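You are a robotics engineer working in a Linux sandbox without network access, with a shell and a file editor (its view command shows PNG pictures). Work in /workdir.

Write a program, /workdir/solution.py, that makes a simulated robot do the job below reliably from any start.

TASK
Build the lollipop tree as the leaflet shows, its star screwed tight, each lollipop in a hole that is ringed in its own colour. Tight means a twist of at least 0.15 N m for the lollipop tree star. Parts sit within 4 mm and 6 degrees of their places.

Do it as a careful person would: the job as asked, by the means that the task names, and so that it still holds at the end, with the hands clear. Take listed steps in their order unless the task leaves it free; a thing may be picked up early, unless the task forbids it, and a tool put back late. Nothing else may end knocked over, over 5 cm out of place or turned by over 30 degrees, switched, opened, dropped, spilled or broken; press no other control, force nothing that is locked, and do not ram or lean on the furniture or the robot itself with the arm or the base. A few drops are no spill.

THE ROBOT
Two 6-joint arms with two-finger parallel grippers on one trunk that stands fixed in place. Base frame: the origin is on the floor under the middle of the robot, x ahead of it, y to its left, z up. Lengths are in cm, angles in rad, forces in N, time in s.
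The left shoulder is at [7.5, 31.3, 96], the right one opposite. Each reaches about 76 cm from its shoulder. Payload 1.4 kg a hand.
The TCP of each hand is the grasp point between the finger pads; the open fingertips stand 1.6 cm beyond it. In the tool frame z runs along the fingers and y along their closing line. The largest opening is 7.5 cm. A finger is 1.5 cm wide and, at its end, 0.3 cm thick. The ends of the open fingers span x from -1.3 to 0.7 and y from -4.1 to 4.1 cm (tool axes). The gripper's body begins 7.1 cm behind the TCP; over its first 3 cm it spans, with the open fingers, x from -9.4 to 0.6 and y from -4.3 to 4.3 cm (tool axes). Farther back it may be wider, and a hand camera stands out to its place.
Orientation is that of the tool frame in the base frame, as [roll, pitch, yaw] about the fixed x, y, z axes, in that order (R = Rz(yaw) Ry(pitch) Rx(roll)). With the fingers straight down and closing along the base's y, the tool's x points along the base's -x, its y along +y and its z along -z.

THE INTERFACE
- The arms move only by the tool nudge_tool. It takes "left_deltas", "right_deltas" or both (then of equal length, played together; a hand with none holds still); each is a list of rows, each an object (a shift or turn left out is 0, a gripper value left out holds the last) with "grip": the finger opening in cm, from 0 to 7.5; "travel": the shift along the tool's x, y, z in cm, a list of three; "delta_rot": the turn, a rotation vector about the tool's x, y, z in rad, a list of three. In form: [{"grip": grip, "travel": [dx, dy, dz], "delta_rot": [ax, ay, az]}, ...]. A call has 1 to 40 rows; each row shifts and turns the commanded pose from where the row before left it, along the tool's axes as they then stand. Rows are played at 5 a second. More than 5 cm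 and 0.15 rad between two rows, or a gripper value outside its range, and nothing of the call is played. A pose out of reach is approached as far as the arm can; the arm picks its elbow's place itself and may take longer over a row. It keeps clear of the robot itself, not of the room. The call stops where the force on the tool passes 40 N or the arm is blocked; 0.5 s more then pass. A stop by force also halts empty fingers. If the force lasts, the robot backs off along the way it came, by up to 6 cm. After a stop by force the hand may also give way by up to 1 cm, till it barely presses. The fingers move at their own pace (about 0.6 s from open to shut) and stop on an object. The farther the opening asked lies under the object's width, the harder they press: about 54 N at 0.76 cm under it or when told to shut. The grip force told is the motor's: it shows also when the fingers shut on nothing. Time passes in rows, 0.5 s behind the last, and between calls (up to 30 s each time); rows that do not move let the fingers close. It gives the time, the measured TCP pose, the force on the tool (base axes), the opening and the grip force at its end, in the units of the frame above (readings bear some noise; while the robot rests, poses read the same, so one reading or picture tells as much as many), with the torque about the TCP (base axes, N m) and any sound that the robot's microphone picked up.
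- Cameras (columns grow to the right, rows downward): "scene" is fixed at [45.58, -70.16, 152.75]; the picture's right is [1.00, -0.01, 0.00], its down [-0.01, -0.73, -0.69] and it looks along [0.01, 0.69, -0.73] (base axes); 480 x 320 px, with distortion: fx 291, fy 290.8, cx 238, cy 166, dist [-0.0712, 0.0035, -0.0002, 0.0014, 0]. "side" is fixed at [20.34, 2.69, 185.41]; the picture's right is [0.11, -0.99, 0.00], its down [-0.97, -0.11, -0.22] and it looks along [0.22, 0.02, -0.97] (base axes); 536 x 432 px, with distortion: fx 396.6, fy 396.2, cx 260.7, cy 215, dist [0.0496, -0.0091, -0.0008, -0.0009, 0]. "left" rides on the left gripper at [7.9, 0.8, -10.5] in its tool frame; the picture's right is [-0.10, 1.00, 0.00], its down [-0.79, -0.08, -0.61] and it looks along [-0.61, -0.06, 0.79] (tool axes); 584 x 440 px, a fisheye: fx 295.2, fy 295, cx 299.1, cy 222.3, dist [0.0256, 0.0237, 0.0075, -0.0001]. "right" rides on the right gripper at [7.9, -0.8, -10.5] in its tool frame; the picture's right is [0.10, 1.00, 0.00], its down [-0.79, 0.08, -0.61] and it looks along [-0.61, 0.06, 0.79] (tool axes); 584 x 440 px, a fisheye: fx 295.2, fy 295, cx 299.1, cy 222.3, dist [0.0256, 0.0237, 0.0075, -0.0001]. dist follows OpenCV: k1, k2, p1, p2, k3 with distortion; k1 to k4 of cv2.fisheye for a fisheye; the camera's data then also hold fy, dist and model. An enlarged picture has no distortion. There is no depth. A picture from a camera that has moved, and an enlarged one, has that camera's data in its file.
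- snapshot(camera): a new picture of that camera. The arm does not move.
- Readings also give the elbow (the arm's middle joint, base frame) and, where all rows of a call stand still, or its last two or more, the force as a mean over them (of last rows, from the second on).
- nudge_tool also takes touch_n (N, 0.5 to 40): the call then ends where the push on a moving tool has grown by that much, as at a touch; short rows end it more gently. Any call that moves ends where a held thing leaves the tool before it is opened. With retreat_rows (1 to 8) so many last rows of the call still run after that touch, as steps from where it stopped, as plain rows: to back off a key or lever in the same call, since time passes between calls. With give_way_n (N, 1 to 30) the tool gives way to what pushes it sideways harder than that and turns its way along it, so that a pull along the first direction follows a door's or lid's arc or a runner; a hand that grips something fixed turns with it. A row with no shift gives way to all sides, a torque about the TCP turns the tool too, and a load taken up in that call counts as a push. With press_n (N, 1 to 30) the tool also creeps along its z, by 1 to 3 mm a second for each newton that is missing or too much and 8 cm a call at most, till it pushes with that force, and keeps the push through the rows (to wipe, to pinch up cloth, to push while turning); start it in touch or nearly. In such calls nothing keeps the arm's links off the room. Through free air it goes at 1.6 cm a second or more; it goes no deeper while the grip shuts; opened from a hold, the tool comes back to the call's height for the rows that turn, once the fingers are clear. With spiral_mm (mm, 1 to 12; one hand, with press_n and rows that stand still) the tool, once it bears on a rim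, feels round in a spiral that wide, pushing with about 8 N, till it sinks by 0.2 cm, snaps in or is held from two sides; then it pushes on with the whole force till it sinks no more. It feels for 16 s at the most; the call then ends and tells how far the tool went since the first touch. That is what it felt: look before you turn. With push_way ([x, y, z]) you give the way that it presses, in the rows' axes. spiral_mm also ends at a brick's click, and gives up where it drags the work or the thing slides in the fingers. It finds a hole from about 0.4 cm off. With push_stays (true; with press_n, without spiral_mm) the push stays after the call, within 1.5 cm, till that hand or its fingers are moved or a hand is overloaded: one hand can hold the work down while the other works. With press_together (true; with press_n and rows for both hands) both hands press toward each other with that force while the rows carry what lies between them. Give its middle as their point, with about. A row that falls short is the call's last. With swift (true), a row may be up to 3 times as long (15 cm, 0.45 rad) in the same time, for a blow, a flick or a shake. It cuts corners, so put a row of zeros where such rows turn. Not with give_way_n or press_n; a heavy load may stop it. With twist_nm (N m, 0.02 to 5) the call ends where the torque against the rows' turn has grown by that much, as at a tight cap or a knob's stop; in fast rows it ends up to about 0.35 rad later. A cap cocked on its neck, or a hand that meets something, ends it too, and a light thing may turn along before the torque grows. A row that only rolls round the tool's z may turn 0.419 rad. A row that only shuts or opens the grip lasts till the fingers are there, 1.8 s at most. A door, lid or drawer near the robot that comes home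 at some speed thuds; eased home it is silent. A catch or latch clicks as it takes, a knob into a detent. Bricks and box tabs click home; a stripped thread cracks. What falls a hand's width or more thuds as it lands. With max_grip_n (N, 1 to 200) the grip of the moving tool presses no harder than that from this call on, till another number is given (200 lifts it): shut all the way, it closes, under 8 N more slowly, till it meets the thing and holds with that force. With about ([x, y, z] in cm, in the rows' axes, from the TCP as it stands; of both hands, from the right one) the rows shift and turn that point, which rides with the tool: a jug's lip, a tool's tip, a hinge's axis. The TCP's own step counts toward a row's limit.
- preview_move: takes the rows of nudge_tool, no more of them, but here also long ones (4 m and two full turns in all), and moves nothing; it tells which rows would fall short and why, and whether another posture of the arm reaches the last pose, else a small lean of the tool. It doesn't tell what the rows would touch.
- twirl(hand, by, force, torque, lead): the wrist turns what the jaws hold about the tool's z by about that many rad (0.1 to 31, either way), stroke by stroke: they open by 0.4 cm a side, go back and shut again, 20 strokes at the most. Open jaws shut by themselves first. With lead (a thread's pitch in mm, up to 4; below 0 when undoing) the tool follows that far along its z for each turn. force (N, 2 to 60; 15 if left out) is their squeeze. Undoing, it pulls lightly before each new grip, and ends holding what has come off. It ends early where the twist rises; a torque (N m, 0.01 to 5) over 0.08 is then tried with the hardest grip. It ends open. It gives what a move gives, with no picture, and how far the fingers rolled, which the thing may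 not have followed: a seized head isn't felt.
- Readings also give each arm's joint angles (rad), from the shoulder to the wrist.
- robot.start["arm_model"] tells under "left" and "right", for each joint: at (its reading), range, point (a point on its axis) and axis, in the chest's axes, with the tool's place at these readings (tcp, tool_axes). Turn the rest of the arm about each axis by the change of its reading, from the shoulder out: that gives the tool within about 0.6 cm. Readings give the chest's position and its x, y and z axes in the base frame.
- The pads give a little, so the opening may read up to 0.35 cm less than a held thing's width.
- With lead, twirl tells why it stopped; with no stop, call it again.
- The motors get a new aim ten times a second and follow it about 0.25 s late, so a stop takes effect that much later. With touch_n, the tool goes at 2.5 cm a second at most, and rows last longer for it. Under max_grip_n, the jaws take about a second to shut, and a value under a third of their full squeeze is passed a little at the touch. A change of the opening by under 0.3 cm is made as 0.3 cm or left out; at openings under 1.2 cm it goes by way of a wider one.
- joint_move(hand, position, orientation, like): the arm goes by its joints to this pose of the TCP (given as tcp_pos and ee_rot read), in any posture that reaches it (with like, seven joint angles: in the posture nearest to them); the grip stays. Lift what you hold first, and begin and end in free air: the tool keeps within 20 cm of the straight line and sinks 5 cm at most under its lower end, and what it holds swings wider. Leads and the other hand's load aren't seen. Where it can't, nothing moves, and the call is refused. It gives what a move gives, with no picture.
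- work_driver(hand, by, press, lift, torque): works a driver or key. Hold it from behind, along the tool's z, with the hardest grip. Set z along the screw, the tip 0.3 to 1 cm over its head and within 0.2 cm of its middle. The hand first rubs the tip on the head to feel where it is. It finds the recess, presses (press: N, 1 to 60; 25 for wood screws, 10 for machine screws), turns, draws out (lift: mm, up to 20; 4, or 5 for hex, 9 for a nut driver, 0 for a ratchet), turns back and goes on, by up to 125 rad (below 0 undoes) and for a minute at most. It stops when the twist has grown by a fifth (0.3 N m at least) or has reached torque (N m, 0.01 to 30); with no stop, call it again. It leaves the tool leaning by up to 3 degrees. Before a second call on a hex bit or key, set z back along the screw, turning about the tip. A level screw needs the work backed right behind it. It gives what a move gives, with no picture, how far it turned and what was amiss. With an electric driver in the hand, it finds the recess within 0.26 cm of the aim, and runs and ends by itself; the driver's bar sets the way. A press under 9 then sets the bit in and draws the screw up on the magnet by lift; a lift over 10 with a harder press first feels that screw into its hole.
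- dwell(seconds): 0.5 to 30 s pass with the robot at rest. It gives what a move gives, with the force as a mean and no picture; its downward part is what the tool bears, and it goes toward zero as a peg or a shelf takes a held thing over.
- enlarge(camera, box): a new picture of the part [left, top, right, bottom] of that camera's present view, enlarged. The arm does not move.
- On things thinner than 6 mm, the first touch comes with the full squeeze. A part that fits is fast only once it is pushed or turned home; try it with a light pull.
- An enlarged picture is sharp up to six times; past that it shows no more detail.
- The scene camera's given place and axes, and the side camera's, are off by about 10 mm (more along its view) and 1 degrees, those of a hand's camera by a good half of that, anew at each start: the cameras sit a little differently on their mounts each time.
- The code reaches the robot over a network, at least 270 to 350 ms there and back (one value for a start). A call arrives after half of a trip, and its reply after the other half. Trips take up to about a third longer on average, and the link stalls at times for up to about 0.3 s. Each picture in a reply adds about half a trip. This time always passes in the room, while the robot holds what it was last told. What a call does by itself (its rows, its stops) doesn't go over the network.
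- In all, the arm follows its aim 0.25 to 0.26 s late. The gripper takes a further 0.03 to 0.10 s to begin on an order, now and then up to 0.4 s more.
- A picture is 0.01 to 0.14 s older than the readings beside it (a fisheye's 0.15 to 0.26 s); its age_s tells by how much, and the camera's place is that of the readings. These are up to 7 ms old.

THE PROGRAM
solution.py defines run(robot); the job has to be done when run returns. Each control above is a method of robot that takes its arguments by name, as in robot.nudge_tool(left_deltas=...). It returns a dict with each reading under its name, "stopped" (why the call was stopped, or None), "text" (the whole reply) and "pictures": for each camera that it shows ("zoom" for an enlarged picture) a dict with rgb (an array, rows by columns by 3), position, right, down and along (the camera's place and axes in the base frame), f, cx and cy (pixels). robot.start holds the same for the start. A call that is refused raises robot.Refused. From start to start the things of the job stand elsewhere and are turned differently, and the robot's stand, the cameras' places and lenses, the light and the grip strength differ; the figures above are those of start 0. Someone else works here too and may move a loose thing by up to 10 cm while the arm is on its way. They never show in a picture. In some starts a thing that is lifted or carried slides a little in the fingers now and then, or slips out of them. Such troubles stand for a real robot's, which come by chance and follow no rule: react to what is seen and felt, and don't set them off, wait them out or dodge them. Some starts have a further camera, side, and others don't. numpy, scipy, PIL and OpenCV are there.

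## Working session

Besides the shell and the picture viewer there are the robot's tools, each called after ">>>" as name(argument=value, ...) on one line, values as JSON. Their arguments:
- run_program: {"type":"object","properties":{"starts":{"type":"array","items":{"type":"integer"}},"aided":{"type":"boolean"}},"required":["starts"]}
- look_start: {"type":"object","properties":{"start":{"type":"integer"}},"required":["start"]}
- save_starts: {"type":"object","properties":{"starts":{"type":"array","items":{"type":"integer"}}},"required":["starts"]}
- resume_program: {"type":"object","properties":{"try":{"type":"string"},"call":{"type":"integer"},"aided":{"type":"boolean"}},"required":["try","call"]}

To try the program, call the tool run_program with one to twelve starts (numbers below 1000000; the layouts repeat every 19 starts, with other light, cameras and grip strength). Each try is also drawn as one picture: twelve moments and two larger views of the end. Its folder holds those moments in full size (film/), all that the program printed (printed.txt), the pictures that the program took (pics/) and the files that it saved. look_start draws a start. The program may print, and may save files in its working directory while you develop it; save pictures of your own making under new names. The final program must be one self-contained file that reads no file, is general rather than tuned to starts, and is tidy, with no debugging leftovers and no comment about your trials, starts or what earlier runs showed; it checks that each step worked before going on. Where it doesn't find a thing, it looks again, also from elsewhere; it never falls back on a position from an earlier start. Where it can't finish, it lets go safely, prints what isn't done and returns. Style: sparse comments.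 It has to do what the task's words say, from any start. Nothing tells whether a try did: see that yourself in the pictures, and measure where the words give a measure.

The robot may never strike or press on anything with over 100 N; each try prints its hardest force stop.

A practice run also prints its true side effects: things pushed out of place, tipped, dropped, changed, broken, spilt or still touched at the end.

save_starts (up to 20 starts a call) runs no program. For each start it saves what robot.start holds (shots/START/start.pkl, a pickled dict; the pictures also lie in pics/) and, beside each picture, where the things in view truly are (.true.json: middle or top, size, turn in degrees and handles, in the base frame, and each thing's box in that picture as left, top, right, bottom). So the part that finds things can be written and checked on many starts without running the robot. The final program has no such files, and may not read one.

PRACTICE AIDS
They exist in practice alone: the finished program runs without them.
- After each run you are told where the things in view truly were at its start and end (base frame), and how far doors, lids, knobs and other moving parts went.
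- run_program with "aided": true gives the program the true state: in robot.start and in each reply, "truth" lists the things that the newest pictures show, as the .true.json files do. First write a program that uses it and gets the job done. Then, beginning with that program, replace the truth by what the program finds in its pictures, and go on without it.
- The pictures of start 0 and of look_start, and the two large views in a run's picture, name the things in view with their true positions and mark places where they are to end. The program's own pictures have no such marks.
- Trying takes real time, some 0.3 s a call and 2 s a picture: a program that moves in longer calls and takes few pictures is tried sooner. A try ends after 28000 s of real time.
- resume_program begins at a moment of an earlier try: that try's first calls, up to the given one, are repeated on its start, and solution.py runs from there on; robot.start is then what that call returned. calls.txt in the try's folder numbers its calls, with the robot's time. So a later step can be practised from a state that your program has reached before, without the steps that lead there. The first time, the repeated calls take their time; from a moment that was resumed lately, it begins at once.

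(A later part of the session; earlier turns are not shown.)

```bash
cd /workdir; cat dev/p2a.py dev/p2b.py dev/p2c.py
```

```text
# ---------------------------------------------------------------- colours

TONES = {'red': (1.05, -0.4, -1.0), 'orange': (1.2, 0.04, -0.55), 'green': (-0.03, 0.63, -0.8), 'blue': (-1.06, 0.03, -0.65),
         'purple': (-0.3, -0.46, -0.75), 'pink': (0.27, -0.39, -0.3), 'teal': (-0.84, 0.41, -0.65), 'yellow': (1.27, 0.48, -0.4),
         'wood': (0.6, 0.12, -0.5), 'table': (0.4, 0.08, -0.35), 'white': (0.001, 0, -0.1), 'mat': (-0.16, 0.02, -0.65),
         'steel': (0.02, 0, -0.7), 'dark': (0.001, 0, -1.7), 'brown': (1.4, 0.3, -1.4)}


def unlike(tone, colour):
    """How far tones are from a colour, in steps of its usual spread."""
    u, v, light = TONES[colour]
    full = np.hypot(u, v)
    along, across = (tone[..., 0] * u + tone[..., 1] * v) / full, (tone[..., 1] * u - tone[..., 0] * v) / full
    return np.sqrt(((along - full) / (0.08 + 0.17 * full)) ** 2 + (across / (0.06 + 0.06 * full)) ** 2 + ((tone[..., 2] - light) / 0.4) ** 2)


COLOURS = list(TONES)
SHADES = np.stack(np.meshgrid(np.arange(-2, 2.5, 0.03), np.arange(-1.2, 1.2, 0.03), np.arange(-3, 0.8, 0.1), indexing='ij'), -1)
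ODDITY = np.stack([unlike(SHADES.astype(np.float32), name) for name in COLOURS])
PALETTE = np.where(ODDITY.min(0) < 3.5, ODDITY.argmin(0), len(COLOURS)).astype(np.uint8)


def colours(view):
    """For each pixel the number of its colour."""
    def nearest():
        index = np.rint((view.tone - SHADES[0, 0, 0]) / (SHADES[1, 1, 1] - SHADES[0, 0, 0])).astype(int)
        return PALETTE[tuple(np.moveaxis(index.clip(0, np.array(PALETTE.shape) - 1), -1, 0))]

    return view.kept('colours', nearest)


def painted(view, colour):
    return view.kept(colour, lambda: colours(view) == COLOURS.index(colour))


def unhidden(view):
    """1 where no hand is in the way."""
    def mask():
        image = np.ones(view.rgb.shape[:2], np.uint8)
        hands = np.r_[spheres(view.tool, hand(view.width)), view.others]
        hands = hands[norm(hands[:, :3] - at(view.T)) > hands[:, 3] + 2.5]
        hands = hands[(hands[:, :3] - at(view.T)) @ axis(view.T) > 1]
        for px, radius in zip(view.project(hands[:, :3]), view.f[0] * (1.1 * hands[:, 3] + 0.3) / norm(hands[:, :3] - at(view.T))):
            cv2.circle(image, tuple(px.astype(int).tolist()), int(radius), 0, -1)
        dark = (view.tone[..., 2] < -1.0) & (norm(view.tone[..., :2]) < 0.3)
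        return cv2.erode(((image > 0) | ~dark).astype(np.uint8), np.ones((3, 3), np.uint8))

    return view.kept('unhidden', mask)


# ---------------------------------------------------------------- the parts' shapes

def plate(corners, half):
    return np.array([[x, y, z] for x, z in corners for y in (-half, half)])


def square(side, z0, z1):
    return brick([-side / 2, side / 2], [-side / 2, side / 2], [z0, z1])


def star_pieces(middle=3.26, reach=2.28, notch=1.08, half=0.56):
    rim = [(r * np.sin(k * PI / 5), middle + r * np.cos(k * PI / 5)) for k in range(10) for r in [notch if k % 2 else reach]]
    return [plate([rim[k - 1], rim[k], rim[k + 1], (0, middle)], half) for k in range(0, 10, 2)]


BALL, STICK, NECK, TIP = 1.3, 0.225, 2.1, 7.45
PEG, SQUARE, BODY, SHAFT, ROD = 1.6, 1.38, 7.75, 10.75, 14.35
DISC, HUB, BEAD = 1.85, 3.05, 2.6
GLOBE = np.vstack([circle(20, np.cos(a), np.sin(a), a) for a in np.linspace(-1.45, 1.45, 13)])
SHAPES = {
    'lollipop': [(None, 1.29 * GLOBE), ('', tube(0.38, -NECK, -1.2, 12)), ('white', tube(STICK, -TIP, -NECK, 12))],
    'trunk': [('wood', square(SQUARE, -PEG, 0)), ('wood', tube(1.5, 0, BODY)), ('wood', square(SQUARE, BODY, SHAFT)),
              ('steel', tube(0.3, SHAFT, ROD, 12))],
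    'tier': [('white', tube(6, 0, DISC, 64)), ('white', tube(1.65, DISC, HUB))],
    'bead': [('teal', tube(1.4, 0, BEAD))],
    'star': [('yellow', tube(1.4, 0, 1.5))] + [('yellow', p) for p in star_pieces()],
}


def silhouette(view, pieces, T):
    """Points on a shape's outline in its own frame, the outward direction there in the picture, and their pieces."""
    M = inv(frame(at(view.T), at(T) - at(view.T))) @ T
    flatten = lambda points: (lambda c: c[:, :2] / c[:, 2:] * M[2, 3])(carry(M, points))
    loops = []
    for _, points in pieces:
        order = cv2.convexHull(flatten(points).astype(np.float32), returnPoints=False)[:, 0]
        loops.append(points[np.r_[order, order[0]]])
    rims = [flatten(loop) for loop in loops]
    found = []
    for k, (loop, rim) in enumerate(zip(loops, rims)):
        way = np.r_[0, np.cumsum(norm(np.diff(rim, axis=0)))]
        marks = np.arange(0.05, way[-1] - 0.05, max(0.15, way[-1] / 100))
        here, ahead = (np.stack([np.interp(s, way, c) for c in loop.T], 1) for s in (marks, marks + 0.01))
        free = np.full(len(here), pieces[k][0] != '')
        for other in rims[:k] + rims[k + 1:]:
            out = unit(np.diff(other, axis=0)) @ [[0, -1], [1, 0]]
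            free &= ((flatten(here)[:, None] - other[:-1]) * out).sum(-1).max(1) > 0.06
        found.append((here[free], ahead[free], np.full(free.sum(), k)))
    here, ahead, piece = map(np.concatenate, zip(*found))
    return here, unit(view.project(carry(T, ahead)) - view.project(carry(T, here))) @ [[0, -1], [1, 0]], piece


def edges(view, pieces, T, reach):
    """For each outline point that can be seen, the nearest fitting edge within reach cm and how sure it is."""
    points, normal, piece = silhouette(view, pieces, T)
    px = view.project(carry(T, points))
    scale = view.f[0] / norm(carry(T, points) - at(view.T))
    half = int(np.clip(2 * reach * np.median(scale), 4, 80))
    steps = np.arange(-half - 4, half + 5) / 2
    line = px[:, None] + normal[:, None] * steps[:, None]
    rgb, tone = view.sample(view.smooth, line, 1.0), view.sample(view.tone, line, -9.0)
    odd = np.zeros(tone.shape[:2])
    for k in set(piece):
        odd[piece == k] = unlike(tone[piece == k], pieces[k][0])
    slope = norm(rgb[:, 6:-2] - rgb[:, 2:-6]) / (norm(rgb).mean(1, keepdims=True) + 40)
    inner, outer = odd[:, :-8], odd[:, 8:]
    dark = view.sample(unhidden(view), line) < 0.5
    peak = slope >= ndimage.maximum_filter1d(slope, 3, axis=1)
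    peak[:, [0, -1]] = False
    fits = peak * np.tanh(slope / 0.12) * np.exp(-(inner / 3) ** 4) * np.clip(0.35 + (outer - inner) / 2, 0, 1) * ~dark[:, 8:]
    row, best = np.arange(len(px)), np.argmax(fits * np.exp(-0.5 * (steps[4:-4] * 2 / half) ** 2), 1).clip(1, 2 * half - 1)
    a, b, c = (slope[row, best + k] for k in (-1, 0, 1))
    shift = steps[4:-4][best] + np.clip((a - c) / (4 * (a - 2 * b + c) - 1e-9), -0.25, 0.25)
    shown = ~dark[:, half] & ~dark[:, half + 8] | (fits[row, best] > 0.3)
    return [v[shown] for v in (points, normal / scale[:, None], px + normal * shift[:, None], fits[row, best])]


def fit(views, pieces, T, spread, reaches=(0.7, 0.35, 0.15, 0.1), pivot=np.eye(4)):
    """The pose near T whose outline suits the views, and the share of the outline that lies on edges.

    spread is the doubt about T along and about the axes of the pivot, a frame fixed in the shape."""
    start, back = T @ pivot, inv(pivot)
    x = np.zeros(6 + 2 * len(views))
    sway = np.r_[spread, np.full(2 * len(views), 0.04)]
    for reach in reaches:
        sets = [edges(view, pieces, T, reach) for view in views]
        sure = np.concatenate([s[3] for s in sets])
        if not len(sure):
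            return T, 0.0

        def miss(x):
            M = start @ twist(x) @ back
            return np.concatenate([((v.project(carry(M, p)) - px) * n).sum(1) + unit(n) @ x[6 + 2 * k:8 + 2 * k]
                                   for k, (v, (p, n, px, _)) in enumerate(zip(views, sets))])

        r = miss(x)
        J = np.stack([(miss(x + d) - r) / 1e-4 for d in np.eye(len(x)) * 1e-4], 1)
        step = np.zeros(len(x))
        for width in (reach, reach / 2, reach / 3, reach / 4):
            weight = sure / (1 + ((r + J @ step) / width) ** 2) ** 2 / (0.05 + reach / 3) ** 2
            step = -np.linalg.solve(J.T * weight @ J + np.diag(sway ** -2), J.T * weight @ r + x / sway ** 2)
        x += step
        T = start @ twist(x) @ back
    return T, float(np.sum((sure > 0.25) & (np.abs(r + J @ step) < 0.08)) / (len(sure) + 5))


# ---------------------------------------------------------------- finding the parts

SWEETS = ['red', 'orange', 'green', 'blue', 'purple', 'pink']
TIER_HOLES = circle(4, 4.6, DISC, PI / 4)
PAINT = {'trunk': 'wood', 'tier': 'white', 'bead': 'teal', 'star': 'yellow'}
MIDDLE = {'lollipop': 0, 'trunk': BODY / 2, 'tier': DISC, 'bead': BEAD / 2, 'star': 2.3}


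class Thing:
    def __init__(self, kind, T, colour=None):
        self.kind, self.T, self.colour = kind, T, colour or PAINT[kind]
        self.name = f'{colour} {kind}' if colour else kind
        self.pieces = [(self.colour if c is None else c, points) for c, points in SHAPES[kind]]
        self.holder, self.placed = None, False

    @property
    def middle(self):
        return at(self.T) + MIDDLE[self.kind] * axis(self.T)

    def showing(self, views):
        """The nearest views that show this thing's colour where it is taken to be."""
        def shows(view):
            patch = view.project(carry(frame(self.middle, self.middle - at(view.T)), circle(8, 0.7)))
            return np.mean((unlike(view.sample(view.tone, patch), self.colour) < 2.5) * view.sample(unhidden(view), patch)) > 0.4

        return sorted([v for v in views if norm(at(v.T) - self.middle) < 55 and shows(v)], key=lambda v: norm(at(v.T) - self.middle))[:6]


def woodiness(view):
    def grade():
        u, v = view.tone[..., 0], view.tone[..., 1]
        return np.clip((u - 0.42) / 0.13, 0, 1) * (u < 0.9) * (np.abs(v - 0.2 * u) < 0.09)

    return view.kept('woodiness', grade)


class Census:
    """For each cell of a box of space, the share of the views that show each colour there."""
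    STEP = 0.6

    def __init__(self, views, low, high):
        self.low, self.views = np.array(low), views
        axes = [np.arange(a, b, self.STEP, dtype=np.float32) for a, b in zip(low, high)]
        cells = np.stack(grid(*axes), 1)
        counts = np.zeros((len(COLOURS) + 2, len(cells)), np.float32)
        for view in views:
            near = np.flatnonzero(norm(cells - at(view.T)) < 48)
            px = np.rint(view.project(cells[near]))
            clear = view.sample(unhidden(view), px) > 0.5
            near, px = near[clear], px[clear]
            counts[view.sample(colours(view), px).astype(int), near] += 1
            counts[-1, near] += view.sample(woodiness(view), px)
        self.shares = (counts / np.maximum(counts[:-1].sum(0) + 0.5, 3)).reshape([-1] + [len(a) for a in axes])

    def share(self, colour):
        return self.shares[-1 if colour == 'wood' else COLOURS.index(colour)]

    def peaks(self, colour, least, apart, most):
        level = ndimage.gaussian_filter(self.share(colour), 1.0, mode='constant')
        tops = np.argwhere((level > least) & (level == ndimage.maximum_filter(level, 3)))
        found = []
        for point in tops[np.argsort(-level[tuple(tops.T)])] * self.STEP + self.low:
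            if len(found) < most and all(norm(point - p) > apart for p in found):
                found.append(point)
        return found

    def filled(self, colour, points):
        return ndimage.map_coordinates(self.share(colour), np.moveaxis((points - self.low) / self.STEP, -1, 0), order=1).mean(-1)


def stick_direction(views, colour, ball, ways):
    """Of the given directions from the ball, the one in which the views show a stick."""
    score = np.zeros(len(ways))
    for view in views:
        def ridge():
            blue = np.log(view.smooth[..., 2])
            crest = cv2.morphologyEx(blue, cv2.MORPH_TOPHAT, cv2.getStructuringElement(cv2.MORPH_ELLIPSE, (15, 15)))
            return cv2.GaussianBlur(np.clip(crest / 0.3, 0, 1) * (norm(view.tone[..., :2]) < 0.3), (0, 0), 1.2)

        shaft = view.project(ball + ways[:, None] * np.linspace(NECK + 0.2, TIP - 0.2, 14)[:, None])
        length = np.sin(angle(ways, ball - at(view.T)))
        score += view.sample(view.kept('ridge', ridge), shaft).mean(1) * np.minimum(2 * length, 1)
        score += 0.3 * view.sample(painted(view, colour), view.project(ball + 1.8 * ways)) * (length > 0.75)
    return ways[np.argmax(score)]


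def round_spots(view, colour):
    """Where balls of a colour would be that look like the round spots of this view."""
    def search():
        mask = ndimage.binary_fill_holes(cv2.morphologyEx(painted(view, colour), cv2.MORPH_CLOSE, np.ones((3, 3))) > 0)
        depth = cv2.distanceTransform(mask.astype(np.uint8), cv2.DIST_L2, cv2.DIST_MASK_PRECISE)
        peaks = np.argwhere((depth > 4) & (depth == cv2.dilate(depth, np.ones((11, 11)))))[:, ::-1]
        spots = []
        for px in peaks:
            E = frame(at(view.T), view.ray(px))
            cone = np.linspace(0.5, 1.7, 31) * depth[px[1], px[0]] / view.f[0]
            rays = unit(circle(24)[:, None] * cone[:, None] + Z)
            line = view.project(carry(E, rays))
            inside = view.sample(mask.astype(np.float32), line) > 0.5
            end = inside.argmin(1)
            good = ~inside.all(1) & (end > 0) & (view.sample(unhidden(view), line[np.arange(24), (end + 4).clip(0, 30)]) > 0.5)
            rim, weight = rays[np.arange(24), end], good * 1.0
            for _ in range(6):
                m = np.linalg.lstsq(rim * weight[:, None], weight, rcond=None)[0]
                radius = np.arccos(1 / max(norm(m), 1 + 1e-6))
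                off = angle(rim, m) / radius - 1
                weight = good / (1 + (off / 0.05) ** 2)
            centre = carry(E, [unit(m) * BALL / np.sin(radius)])[0]
            if (good & (np.abs(off) < 0.08)).sum() >= 13 and all(angle(centre - at(E), s - at(E)) > radius for s in spots):
                spots.append(centre)
        return carry(inv(view.T), np.reshape(spots, (-1, 3)))

    return carry(view.T, view.kept('spots ' + colour, search))


def find_balls(views, colour):
    """Centres of balls that at least two views agree on, each with those views."""
    spots = [(v, p) for v in views for p in round_spots(v, colour) if norm(p - at(v.T)) < 60]
    if not spots:
        return []
    centres, eyes = np.array([p for _, p in spots]), np.array([at(v.T) for v, _ in spots])
    rays, far = unit(centres - eyes), norm(centres - eyes)[:, None, None]
    lengthwise = rays[:, :, None] * rays[:, None]
    trust = (np.eye(3) - lengthwise) / (0.1 + 0.004 * far) ** 2 + lengthwise / (0.002 * far ** 2 + 0.02 * far) ** 2
    blend = lambda w: np.linalg.solve(np.tensordot(w, trust, 1), np.tensordot(w, trust @ centres[..., None], 1))[..., 0]
    free, found = np.ones(len(spots), bool), []
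    i, j = np.triu_indices(len(spots))
    guesses = blend(np.eye(len(spots))[i] + np.eye(len(spots))[j])
    off = guesses[:, None] - centres
    misfit = np.einsum('gsi,sij,gsj->gs', off, trust, off)
    while True:
        gain = np.maximum(10 - misfit, 0) * free
        members = gain[np.argmax(gain.sum(1))] > 0
        if gain.sum(1).max() < 13:
            return found
        ball = blend(members * 1.0)
        if np.median(far[members, 0, 0] / norm(ball - eyes[members])) < 1.2:
            found.append((ball, [spots[k][0] for k in np.flatnonzero(members)]))
        free &= ~members


def lollipop_at(views, colour, ball, shown, ways):
    near = [v for v in views if norm(at(v.T) - ball) < 48]
    thing = Thing('lollipop', frame(ball, -stick_direction(near, colour, ball, ways)), colour)
    shown = sorted(shown, key=lambda v: norm(at(v.T) - ball))[:5]
    thing.T, thing.quality = fit(shown, thing.pieces, thing.T, [0.3, 0.3, 0.3, 0.05, 0.05, 1e-3], (0.3, 0.15, 0.1))
    return thing


def best_fit(kind, views, guesses):
    """The thing at the best of the guessed poses after fitting, or None."""
    best = None
    for T in guesses:
        thing = Thing(kind, T)
        shown = thing.showing(views)
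        if len(shown) >= 2:
            thing.T, thing.quality = fit(shown, thing.pieces, T, [0.4] * 3 + [0.12, 0.12, 0.3], (0.4, 0.25, 0.15, 0.1))
            LOG('      guess', kind, thing.middle, axis(thing.T), thing.quality) if OFF == '2' else 0  #D
            if thing.quality > (best.quality if best else 0.25):
                best = thing
    return best


def trunk_likeness(views, T):
    """How well the views show the edges of a trunk's body, square ends and rod at each of the poses."""
    along = np.array([0.5, 2.2, 3.9, 5.6, 7.3, -0.9, 8.4, 9.3, 10.2, 11.6, 12.6, 13.6])
    radius = np.array([1.5] * 5 + [0.8] * 4 + [0.3] * 3)
    offsets = np.stack([np.maximum(radius - 0.4, 0), radius + 0.4], 1)[:, None] * np.array([[1], [-1]])
    spine = at(T)[:, None] + along[:, None] * axis(T)[:, None]
    score, weight = np.zeros(spine.shape[:2]), np.zeros(spine.shape[:2])
    for view in views:
        k = np.flatnonzero((norm(spine[:, 3] - at(view.T)) < 45) & (view.sample(unhidden(view), view.project(spine[:, 3])) > 0.5))
        if len(k):
            across = np.cross(axis(T)[k], unit(spine[k, 3] - at(view.T)))
            px = view.project(spine[k])[:, :, None, None]
            px = px + (view.project(spine[k] + unit(across)[:, None])[:, :, None, None] - px) * offsets[..., None]
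            inner, outer = np.moveaxis(view.sample(view.tone, px), -2, 0)
            suits = np.where(along[:, None] > SHAFT, inner[..., 0] < 0.3, (unlike(inner, 'wood') < 2) & (inner[..., 0] > outer[..., 0]))
            seen = view.sample(unhidden(view), px[:, :, 0, 0]) * np.clip(norm(across) * 4 - 1, 0, 1)[:, None]
            score[k] += seen * (suits * np.tanh(norm((inner - outer) * [1, 1, 0.4]) / 0.12)).mean(-1)
            weight[k] += seen
    parts = [score[:, k].sum(1) / (weight[:, k].sum(1) + 3) + 0.02 for k in (np.s_[:5], np.s_[5:9], np.s_[9:])]
    return np.prod(parts, 0) ** (1 / 3)


def find_trunk(census, floor):
    """The trunk, standing or lying."""
    random = np.random.default_rng(0)
    cells = np.argwhere(census.share('wood').max(2) > 0.3) * census.STEP + census.low[:2]
    core = np.vstack([circle(3, 0.7, z) for z in np.linspace(1, BODY - 1, 4)])
    guesses = []
    for ways, heights, most in ([Z], (1.0, 1.8), 1500), (circle(48), (1.1,), 12000):
        spots = np.vstack([np.c_[cells, np.full(len(cells), floor + z)] for z in heights])
        T = np.concatenate([frame(spots - BODY / 2 * way * [1, 1, 0], way) for way in ways])
        fill = census.filled('wood', carry(T, core))
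        T = T[np.argsort(-fill)[:min(most, (fill > 0.25).sum())]]
        T = T[np.argsort(-trunk_likeness(census.views, T))[:15]]
        for size in (0.4, 0.3, 0.2, 0.15) if len(T) else ():
            tries = T[:, None] @ twist(np.r_[[np.zeros(6)], random.normal(0, size, (30, 6)) * [1, 1, 1.5, 0.15, 0.15, 0]])
            score = trunk_likeness(census.views, tries.reshape(-1, 4, 4)).reshape(len(T), -1)
            T = tries[np.arange(len(T)), score.argmax(1)]
        guesses += list(zip(score.max(1), T)) if len(T) else []
    LOG('      trunk', [(round(g[0], 2), at(g[1]), axis(g[1])) for g in sorted(guesses, key=lambda g: -g[0])[:30:14]]) if OFF == '2' else 0  #D
    best = [T for score, T in sorted(guesses, key=lambda g: -g[0])[:1] if score > 0.3]
    return best_fit('trunk', census.views, [T @ turn(Z, roll) for T in best for roll in np.arange(3) * PI / 6])


def extents(view, colour, point):
    """Directions across the view, and how far the coloured patch at the point reaches in each."""
    steps = np.arange(-5.5, 5.5, 0.1)
    plane = np.stack([*np.meshgrid(steps, steps), np.zeros((len(steps),) * 2)], -1)
    E = frame(point, point - at(view.T))
    px = view.project(carry(E, plane))
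    tone = view.sample(view.tone, px) * [1, 1, 0] + np.multiply(TONES[colour], Z)
    labels = ndimage.label(ndimage.binary_opening(unlike(tone, colour) < 2.3))[0]
    middle = np.bincount(labels[norm(plane) < 1.2], minlength=2)[1:]
    patch = labels == middle.argmax() + 1
    if not middle.max():
        return np.zeros((0, 4))
    cut = ndimage.binary_dilation(view.sample(unhidden(view), px) < 0.5, iterations=3, border_value=1)[patch]
    reach = plane[patch] @ circle(16).T
    return np.c_[circle(16) @ E[:3, :3].T, reach.max(0) + 0.1][~cut[reach.argmax(0)]]


def find_small(census, kind):
    """The bead or the star, in any attitude."""
    thing = Thing(kind, pose())
    corners = np.vstack([p[::len(p) // 32 + 1] for _, p in thing.pieces]) - MIDDLE[kind] * Z
    turns = (frame([0, 0, 0], directions(300))[:, None] @ turn(Z, np.arange(0, PI, PI / 10 if kind == 'star' else 4))).reshape(-1, 4, 4)
    guesses = []
    for point in census.peaks(thing.colour, 0.3, 4, 3):
        views = Thing(kind, pose(point - MIDDLE[kind] * Z)).showing(census.views)
        seen = np.vstack([extents(v, thing.colour, point) for v in views] + [np.zeros((0, 4))])
        if len(seen) < 20:
            continue
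        ways = seen[:, :3]
        short = seen[:, 3] - (carry(turns, corners) @ ways.T).max(1)
        weight = np.ones_like(short)
        for _ in range(4):
            shift = np.linalg.solve(ways.T * weight[:, None] @ ways + 0.01 * np.eye(3), ((weight * short) @ ways)[..., None])[..., 0]
            weight = 1 / (1 + ((short - shift @ ways.T) / 0.2) ** 2)
        guesses += [pose(point + shift[k]) @ turns[k] @ pose(-MIDDLE[kind] * Z) for k in np.argsort(-weight.sum(1))[:2]]
        guesses += [pose(point + shift[np.argmax(weight.sum(1))] - BEAD / 2 * Z)] * (kind == 'bead')
    thing = best_fit(kind, census.views, guesses)
    if thing and kind == 'bead' and axis(thing.T)[2] < 0:
        thing.T = thing.T @ pose(BEAD * Z) @ turn(X, PI)
    return thing


def fit_rings(views, T, holes, spread, limits=(1.0, 0.3, 0.15)):
    """The pose near T at which the holes suit the rings in the views, and how many rings were matched."""
    sights = []
    for view in views:
        points = carry(T, holes)
        scale = view.f[0] / norm(points - at(view.T))
        marks = ring_marks(view, min(2.6 * scale.max(), 150))
        if marks:
            sights.append((view, np.array([m[0] for m in marks]), scale))
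    start, x, count = T, np.zeros(6), 0
    for limit in limits:
        pairs = []
        for view, px, scale in sights:
            gap = norm(view.project(carry(T, holes))[:, None] - px) / scale[:, None]
            seen = gap.min(1) < limit
            pairs.append((view, holes[seen], px[gap.argmin(1)[seen]], scale[seen, None]))
        count = sum(len(p[1]) for p in pairs)
        miss = lambda x: np.concatenate([((v.project(carry(start @ twist(x), h)) - px) / s).ravel() / 0.03 for v, h, px, s in pairs] + [x / spread])
        x = least_squares(miss, x, loss='soft_l1').x
        T = start @ twist(x)
    return T, count


def find_tier(views, level):
    """The tier from its pink rings, which lie near the given height."""
    guesses = []
    for view in views:
        marks = [m[0] for m in ring_marks(view, 37) if min(m[1], key=m[1].get) == 'pink' and view.ray(m[0])[2] < -0.4]
        for a, b, c in itertools.permutations(view.on_level(np.reshape(marks, (-1, 2)), level), 3):
            if abs(norm(a - c) - 9.2) < 1.3 and norm((a + c) / 2 + np.cross(Z, a - c) / 2 - b) < 1:
                guesses.append(frame((a + c) / 2 - DISC * Z, Z, a - c) @ turn(Z, PI / 4))
    guesses = np.reshape(guesses, (-1, 4, 4))
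    while len(guesses):
        alike = norm(at(guesses)[:, None] - at(guesses)) < 1.5
        best = np.argmax(alike.sum(1))
        near = sorted([v for v in views if v.sample(painted(v, 'pink'), v.project(carry(guesses[best], TIER_HOLES + 0.6 * X))).sum() > 1.5],
                      key=lambda v: norm(at(v.T) - at(guesses[best])))[:5]
        T, count = fit_rings(near, guesses[best], TIER_HOLES, [1, 1, 1, 0.1, 0.1, 0.2], (1.5, 0.7, 0.5))
        LOG('      tier', at(T), axis(T), count, len(near)) if OFF == '2' else 0  #D
        if count >= 6 and axis(T)[2] > 0.9:
            return Thing('tier', T)
        guesses = guesses[~alike[best]]
    return None
```

```bash
cd /workdir; cat dev/p3.py dev/p4.py
```

```text
# ---------------------------------------------------------------- arms

class Arm:
    def __init__(self, robot, name):
        self.robot, self.name = robot, name
        start = robot.start
        model = start['arm_model'][name]
        self.shoulder = np.array([*model['point'][0][:2], model['point'][1][2]]) + start['chest position']
        self.side = np.sign(self.shoulder[1])
        self.rest = np.array([0.35 * self.side, -0.45, 1.95, 1.2, 0, 0])
        self.error, self.slack, self.motors = np.zeros(17), np.zeros(6), np.zeros(6)
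        self.white = np.full(3, 190.0)
        self.load, self.hold, self.grasp = None, None, None
        self.read(start)
        self.aim = self.motors
        self.mount = inv(self.reading) @ camera_pose(start['pictures'][name])
        self.lens = View(self, start['pictures'][name])

    def read(self, reply):
        self.reading = pose(reply[self.name + '_tcp_pos'], Rotation.from_euler('xyz', reply[self.name + '_ee_rot']).as_matrix())
        before, self.motors = self.motors, self.read_joints(self.reading)
        self.slack = np.clip(self.slack + before - self.motors, -BACKLASH, BACKLASH)
        self.q = self.motors + self.slack
        self.width = reply[self.name + '_grip_width']
        self.force = np.array(reply[self.name + '_ft_force'])
        self.torque = np.array(reply[self.name + '_torque'])
        self.stopped = reply['stopped']
        if self.load:
            self.load.T = self.T @ inv(self.hold)

    def read_joints(self, T):
        return solve(pose(-self.shoulder) @ T)

    @property
    def root(self):
        return pose(self.shoulder) @ twist(np.r_[self.error[12:], 0])

    def links(self, q):
        return self.root @ np.array(links(q + self.error[:6]))

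    def fk(self, q):
        return self.links(q)[-1]

    def ik(self, T):
        return solve(inv(self.root) @ T) - self.error[:6]

    @property
    def T(self):
        return self.fk(self.q)

    @property
    def eye(self):
        return self.mount @ twist(self.error[6:12])

    def gripper(self, width):
        return np.vstack([hand(width), [*carry(self.eye, [-1.3 * Z])[0], 2.4]])

    def body(self, q, width=None, load=None):
        """Spheres that fill the arm from the elbow on, and whether the hand keeps clear of the arm itself."""
        upper, fore, wrist, yoke, tool = self.links(q)
        limb = np.concatenate([spheres(fore, beads((0, 0, 2), FORE, 5.5, 4.5, 6)), spheres(wrist, beads((0, 0, 0), (4, 0, 0), 4.5, 4, 2))], -2)
        gripper = spheres(tool, self.gripper(self.width if width is None else width))
        root = spheres(upper, beads((0, 0, -4), UPPER * Z, 7, 5, 6))
        apart = lambda a, b: (norm(a[..., None, :3] - b[..., None, :, :3]) - a[..., None, 3] - b[..., None, :, 3]).min((-1, -2))
        camera, bulk = gripper[..., -1:, :], spheres(tool, np.array([[0, 0, 0, 4], [-4.4, 0, -7, 5.5]]))
        clear = (apart(limb, camera) > 0.6) & (apart(root, np.concatenate([camera, bulk], -2)) > 4)
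        parts = [limb, spheres(yoke, beads((-5, 0, 0), (-7.5, 0, 0), 4, 4, 2)), gripper]
        return np.concatenate(parts + ([] if load is None else [spheres(tool, load)]), -2), clear

    def rows(self, start, end, pace):
        """Joint angles and rows that lead the commanded pose straight through joint space."""
        fine = np.linspace(start, end, 25)
        T = links(fine)[-1]
        step = inv(T[:-1]) @ T[1:]
        cost = np.max([norm(at(step)) / 4.5, norm(rotvec(step)) / 0.135, np.abs(np.diff(fine, axis=0)).max(1) / 0.2], 0)
        cost = np.r_[0, np.cumsum(cost + 1e-9)] / pace
        share = np.interp(np.linspace(0, cost[-1], int(cost[-1]) + 2), cost, np.linspace(0, 1, 25))
        q = start + share[:, None] * (end - start)
        T = links(q)[-1]
        return [(a, {'travel': at(s).tolist(), 'delta_rot': rotvec(s).tolist()}) for a, s in zip(q[1:], inv(T[:-1]) @ T[1:])]

    def play(self, path, pace=1.0, width=None, **options):
        """Follows a path of joint angles at a pace for each leg; False if the robot stopped on the way."""
        steps = [s for a, b, p in zip([self.aim, *path], path, np.broadcast_to(pace, len(path))) for s in self.rows(a, b, p)]
        if width is not None:
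            steps[0][1]['grip'] = float(width)
        for k in range(0, len(steps), 40):
            self.read(self.robot.nudge_tool(**{self.name + '_deltas': [row for _, row in steps[k:k + 40]]}, **options))
            self.aim = self.motors if self.stopped else steps[k:k + 40][-1][0]
            if self.stopped:
                LOG('   stop', self.name, self.stopped[:110], at(self.T), self.force)  #D
                return False
        return True

    def slide(self, T, speed=4.0, **options):
        """Leads the tool in a straight line to a pose, at a speed in cm/s."""
        start = self.fk(self.aim)
        way, swing = at(T) - at(start), rotvec(T @ inv(start))
        share = np.linspace(0, 1, int(max(norm(way), 15 * norm(swing)) / (0.2 * speed)) + 2)[1:, None]
        path = self.ik(pose(at(start) + share * way) @ turn(share * swing) @ pose(R=start[:3, :3]))
        if leeway(path).min() < -0.02:
            raise Trouble(f'the {self.name} arm cannot go straight on')
        return self.play(list(path), **options)

    def settle(self, T, point, within, tries=6):
        """Corrects the aim till a point of the tool is near its place in pose T; gives the offset between aim and T."""
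        for _ in range(tries):
            off = (carry(T, [point]) - carry(self.T, [point]))[0]
            if norm(off * [1, 1, 0.6]) < within:
                break
            self.slide(pose(0.6 * off * min(1, 0.6 / norm(off))) @ self.fk(self.aim))
        return pose(at(self.fk(self.aim)) - at(T))

    def grip(self, width, force=200):
        self.read(self.robot.nudge_tool(**{self.name + '_deltas': [{'grip': float(width)}]}, max_grip_n=force))
        return self.width

    def snapshot(self):
        return View(self, self.robot.snapshot(camera=self.name)['pictures'][self.name])

    def zoom(self, points, margin=1.0):
        """An enlarged picture that holds the points with a margin around them."""
        c = carry(inv(self.T @ self.eye), np.reshape(points, (-1, 3)))
        px = self.lens.pixel(c)
        size = np.array(self.lens.rgb.shape[1::-1])
        half = np.clip(np.ptp(px, axis=0).max() / 2 + margin * self.lens.f[0] / norm(c).min(), 45, size[1] / 2 - 1)
        middle = np.clip((px.min(0) + px.max(0)) / 2, half, size - half)
        box = np.r_[middle - half, middle + half].astype(int).tolist()
        return View(self, self.robot.enlarge(camera=self.name, box=box)['pictures']['zoom'])


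# ---------------------------------------------------------------- obstacles and paths

FAR = 3.0


class Solid:
    """A box or an upright cylinder with half sizes, grown by pad."""

    def __init__(self, T, half, pad=0.0, cylinder=False):
        self.T, self.half, self.pad, self.cylinder = T, np.array(half, float), pad, cylinder

    def moved(self, T):
        return Solid(T @ self.T, self.half, self.pad, self.cylinder)

    def distance(self, points):
        local = np.abs((points - at(self.T)) @ self.T[:3, :3])
        out = np.stack([norm(local[..., :2]), local[..., 2]], -1) - self.half[1:] if self.cylinder else local - self.half
        return norm(np.maximum(out, 0)) + np.minimum(out.max(-1), 0) - self.pad


def block(low, high):
    return Solid(pose(np.add(low, high) / 2), np.subtract(high, low) / 2)


def drum(radius, z0, z1):
    return Solid(pose((z0 + z1) / 2 * Z), (radius, radius, (z1 - z0) / 2), cylinder=True)


def post(z0, z1):
    return block((-SQUARE / 2, -SQUARE / 2, z0), (SQUARE / 2, SQUARE / 2, z1))


SOLIDS = {
    'lollipop': [Solid(pose(), (0, 0, 0), BALL), drum(STICK, -TIP, 0)],
    'trunk': [drum(1.5, 0, BODY), post(-PEG, SHAFT), drum(0.3, SHAFT, ROD)],
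    'tier': [drum(6, 0, DISC), drum(1.65, 0, HUB)],
    'bead': [drum(1.4, 0, BEAD)],
    'star': [drum(1.4, 0, 1.5), drum(2.25, -0.56, 0.56).moved(pose(3.26 * Z) @ turn(X, PI / 2))],
}
FILLING = {
    'lollipop': np.vstack([[0, 0, 0, BALL], beads((0, 0, -1.6), (0, 0, 0.25 - TIP), 0.35, 0.25, 11)]),
    'trunk': np.vstack([beads((0, 0, 1.2), (0, 0, BODY - 1.2), 1.6, 1.6, 6), beads((0, 0, -0.8), (0, 0, SHAFT - 0.8), 0.85, 0.85, 11),
                        beads((0, 0, SHAFT), (0, 0, ROD - 0.3), 0.35, 0.35, 6)]),
    'tier': np.vstack([np.c_[np.r_[circle(24, 5.1, 0.93), circle(12, 3.3, 0.93)], np.full(36, 1.0)], [0, 0, 1.5, 1.65]]),
    'bead': np.c_[tube(0.7, 0.7, BEAD - 0.7, 6), np.full(12, 0.75)],
    'star': np.vstack([np.c_[circle(6, 0.7, 0.75), np.full(6, 0.75)], [[0, 0, 3.26, 1.1]],
                       [[1.7 * np.sin(a), 0, 3.26 + 1.7 * np.cos(a), 0.65] for a in np.arange(5) * 2 * PI / 5]]),
}


def solids_of(thing, T=None):
    return [s.moved(thing.T if T is None else T) for s in SOLIDS[thing.kind]]


def gaps(balls, solids, others=None):
    """For each sphere, the gap to the nearest solid or other sphere, up to FAR."""
    flat = np.nan_to_num(balls.reshape(-1, 4))
    gap = np.full(len(flat), FAR)
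    low, high = (flat[:, :3] - flat[:, 3:] - FAR).T.copy(), (flat[:, :3] + flat[:, 3:] + FAR).T.copy()
    lowest, highest = low.min(1, initial=np.inf), high.max(1, initial=-np.inf)

    def near(a, b):
        if (a > highest).any() or (b < lowest).any():
            return []
        k = np.flatnonzero((low[2] < b[2]) & (low[1] < b[1]) & (high[1] > a[1]))
        return k[(low[0, k] < b[0]) & (high[0, k] > a[0]) & (high[2, k] > a[2])]

    for solid in solids:
        extent = np.abs(solid.T[:3, :3]) @ solid.half + solid.pad
        k = near(at(solid.T) - extent, at(solid.T) + extent)
        if len(k):
            gap[k] = np.minimum(gap[k], solid.distance(flat[k, :3]) - flat[k, 3])
    for group in [] if others is None else np.array_split(others, len(others) // 12 + 1):
        k = near((group[:, :3] - group[:, 3:]).min(0), (group[:, :3] + group[:, 3:]).max(0))
        if len(k):
            gap[k] = np.minimum(gap[k], (cdist(flat[k, :3], group[:, :3]) - group[:, 3]).min(1) - flat[k, 3])
    return gap.reshape(balls.shape[:-1])


class Room:
    """The two arms among the things and fixtures that are known."""

    def __init__(self, robot):
        self.arms = [Arm(robot, 'left'), Arm(robot, 'right')]
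        self.random = np.random.default_rng(0)
        level = self.arms[0].shoulder[2]
        self.stand = [block((-30, -46, level - 16), (18.5, 46, level - 6)), block((-12, -7, level - 6), (6, 7, level + 90))]
        self.fixtures, self.things = [], []

    def other(self, arm):
        return self.arms[arm is self.arms[0]]

    def solids(self, skip=()):
        return self.stand + self.fixtures + [s for t in self.things if not t.holder and t not in skip for s in solids_of(t)]

    def carried(self, arm):
        return spheres(inv(arm.hold), FILLING[arm.load.kind]) if arm.load else None

    def clearance(self, arm, q, width=None, skip=(), load='as held', alone=False):
        """The smallest gap around the arm at joint angles q; negative where they can't be taken."""
        q = np.asarray(q)
        gap = np.full(q.shape[:-1], -9.0)
        valid = leeway(q) > 0
        body, clear = arm.body(q[valid].reshape(-1, 6), width, self.carried(arm) if isinstance(load, str) else load)
        other = self.other(arm)
        others = None if alone else other.body(other.q, load=None if other.load in skip else self.carried(other))[0]
        gap[valid] = np.where(clear, gaps(body, self.solids(skip), others).min(-1), -1)
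        return gap

    def route(self, arm, goal, width=None, margin=1.5):
        """Joint angles that lead to the goal with room to spare, or None."""
        width = max(arm.width, width or 0)
        ends = np.array([arm.q, goal])
        tight = self.clearance(arm, ends, width) - 0.15
        marks = lambda q: carry(arm.fk(q), [[0, 0, 1], [9, 0, -11], [-9, 0, -7]])

        def free(a, b):
            a, b = np.broadcast_arrays(np.atleast_2d(a), np.atleast_2d(b))
            good = np.ones(len(a), bool)
            count = int(np.abs(b - a).max() / 0.035) + 3
            for offset in range(3):
                if good.any():
                    q = a[good] + (b - a)[good] * np.linspace(0, 1, count)[offset::3, None, None]
                    away = norm(marks(q)[..., None, :, :] - marks(ends)).max(-1)
                    good[good] = (self.clearance(arm, q, width) > np.minimum((tight + 0.15 * away).min(-1), margin)).all(0)
            return good

        if free(*ends)[0]:
            return [goal]
        length = lambda a, b: np.abs(b - a).max(-1) + 0.3 * norm(b - a)
        for scatter in (0.2, 0.4, 0.8):
            via = ends[0] + self.random.random((150, 1)) * (goal - ends[0]) + self.random.normal(0, scatter, (150, 6)) * [0.6, 0.6, 0.6, 1, 1, 1.5]
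            raised = [arm.ik(pose([dx, 0, dz]) @ arm.fk(q)) for q in ends for dx in (0, -6) for dz in (4, 9, 15)]
            via = np.vstack([via, *raised, arm.rest])
            via = via[(self.clearance(arm, via, width) > margin) & (leeway(via) > 0.03)]
            via = via[np.argsort(length(ends[0], via) + length(via, goal))][:60]
            first, last = [], []
            for batch in np.array_split(via, len(via) // 10 + 1) if len(via) else []:
                a, b = free(ends[0], batch), free(batch, goal)
                if (a & b).any():
                    return [batch[a & b][0], goal]
                first, last = first + list(batch[a]), last + list(batch[b])
            if first and last:
                pairs = np.array(sorted(itertools.product(first, last), key=lambda p: length(ends[0], p[0]) + length(*p) + length(p[1], goal))[:30])
                good = free(pairs[:, 0], pairs[:, 1])
                if good.any():
                    return [*pairs[good][0], goal]
        return None

    def go(self, arm, goal, width=None):
        if not self.reach(arm, goal, width):
            raise Trouble(f'the {arm.name} arm finds no way')

    def reach(self, arm, goal, width=None):
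        for attempt in range(3):
            path = self.route(arm, goal, width)
            if path is None and attempt == 0:
                self.park(self.other(arm), strict=False)
                continue
            if path is None:
                break
            ease = path[-1] + ([arm.q, *path][-2] - path[-1]) * min(0.5, 0.05 / (np.abs([arm.q, *path][-2] - path[-1]).max() + 1e-6))
            if arm.play([*path[:-1], ease, path[-1]], [1.0] * len(path) + [0.35], width):
                off = norm(at(arm.T) - at(arm.fk(arm.aim)))
                LOG('   go', arm.name, len(path), at(arm.T), 'off', off) if off > 0.5 else 0  #D
                arm.aim = arm.aim + (arm.motors - arm.aim) * (1 if off > 1.2 else 0.2)
                return off < 2.5
        return False

    def park(self, arm, strict=True):
        if np.abs(arm.q - arm.rest).max() > 0.1:
            path = self.route(arm, arm.rest)
            if not (path and arm.play(path)) and strict:
                raise Trouble(f'the {arm.name} arm cannot withdraw')

    def lookouts(self, arm, targets, near, far, count=1500, width=7.5):
        """Joint angles from which the arm's camera looks down at one of the targets."""
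        rays = unit(np.c_[self.random.uniform(-0.7, 1.3, count), self.random.uniform(-1.2, 1.2, count), -np.ones(count)])
        eyes = np.atleast_2d(targets)[np.arange(count) % len(np.atleast_2d(targets))] - rays * self.random.uniform(near, far, (count, 1))
        q = arm.ik(frame(eyes, rays) @ turn(Z, self.random.uniform(-PI, PI, count)) @ turn(X, -0.33) @ inv(arm.eye))
        q = q[leeway(q) > 0.06]
        return q[self.clearance(arm, q, width) > 1.6]

    def look(self, arm):
        view = arm.snapshot()
        other = self.other(arm)
        view.others = other.body(other.q)[0]
        return view
```

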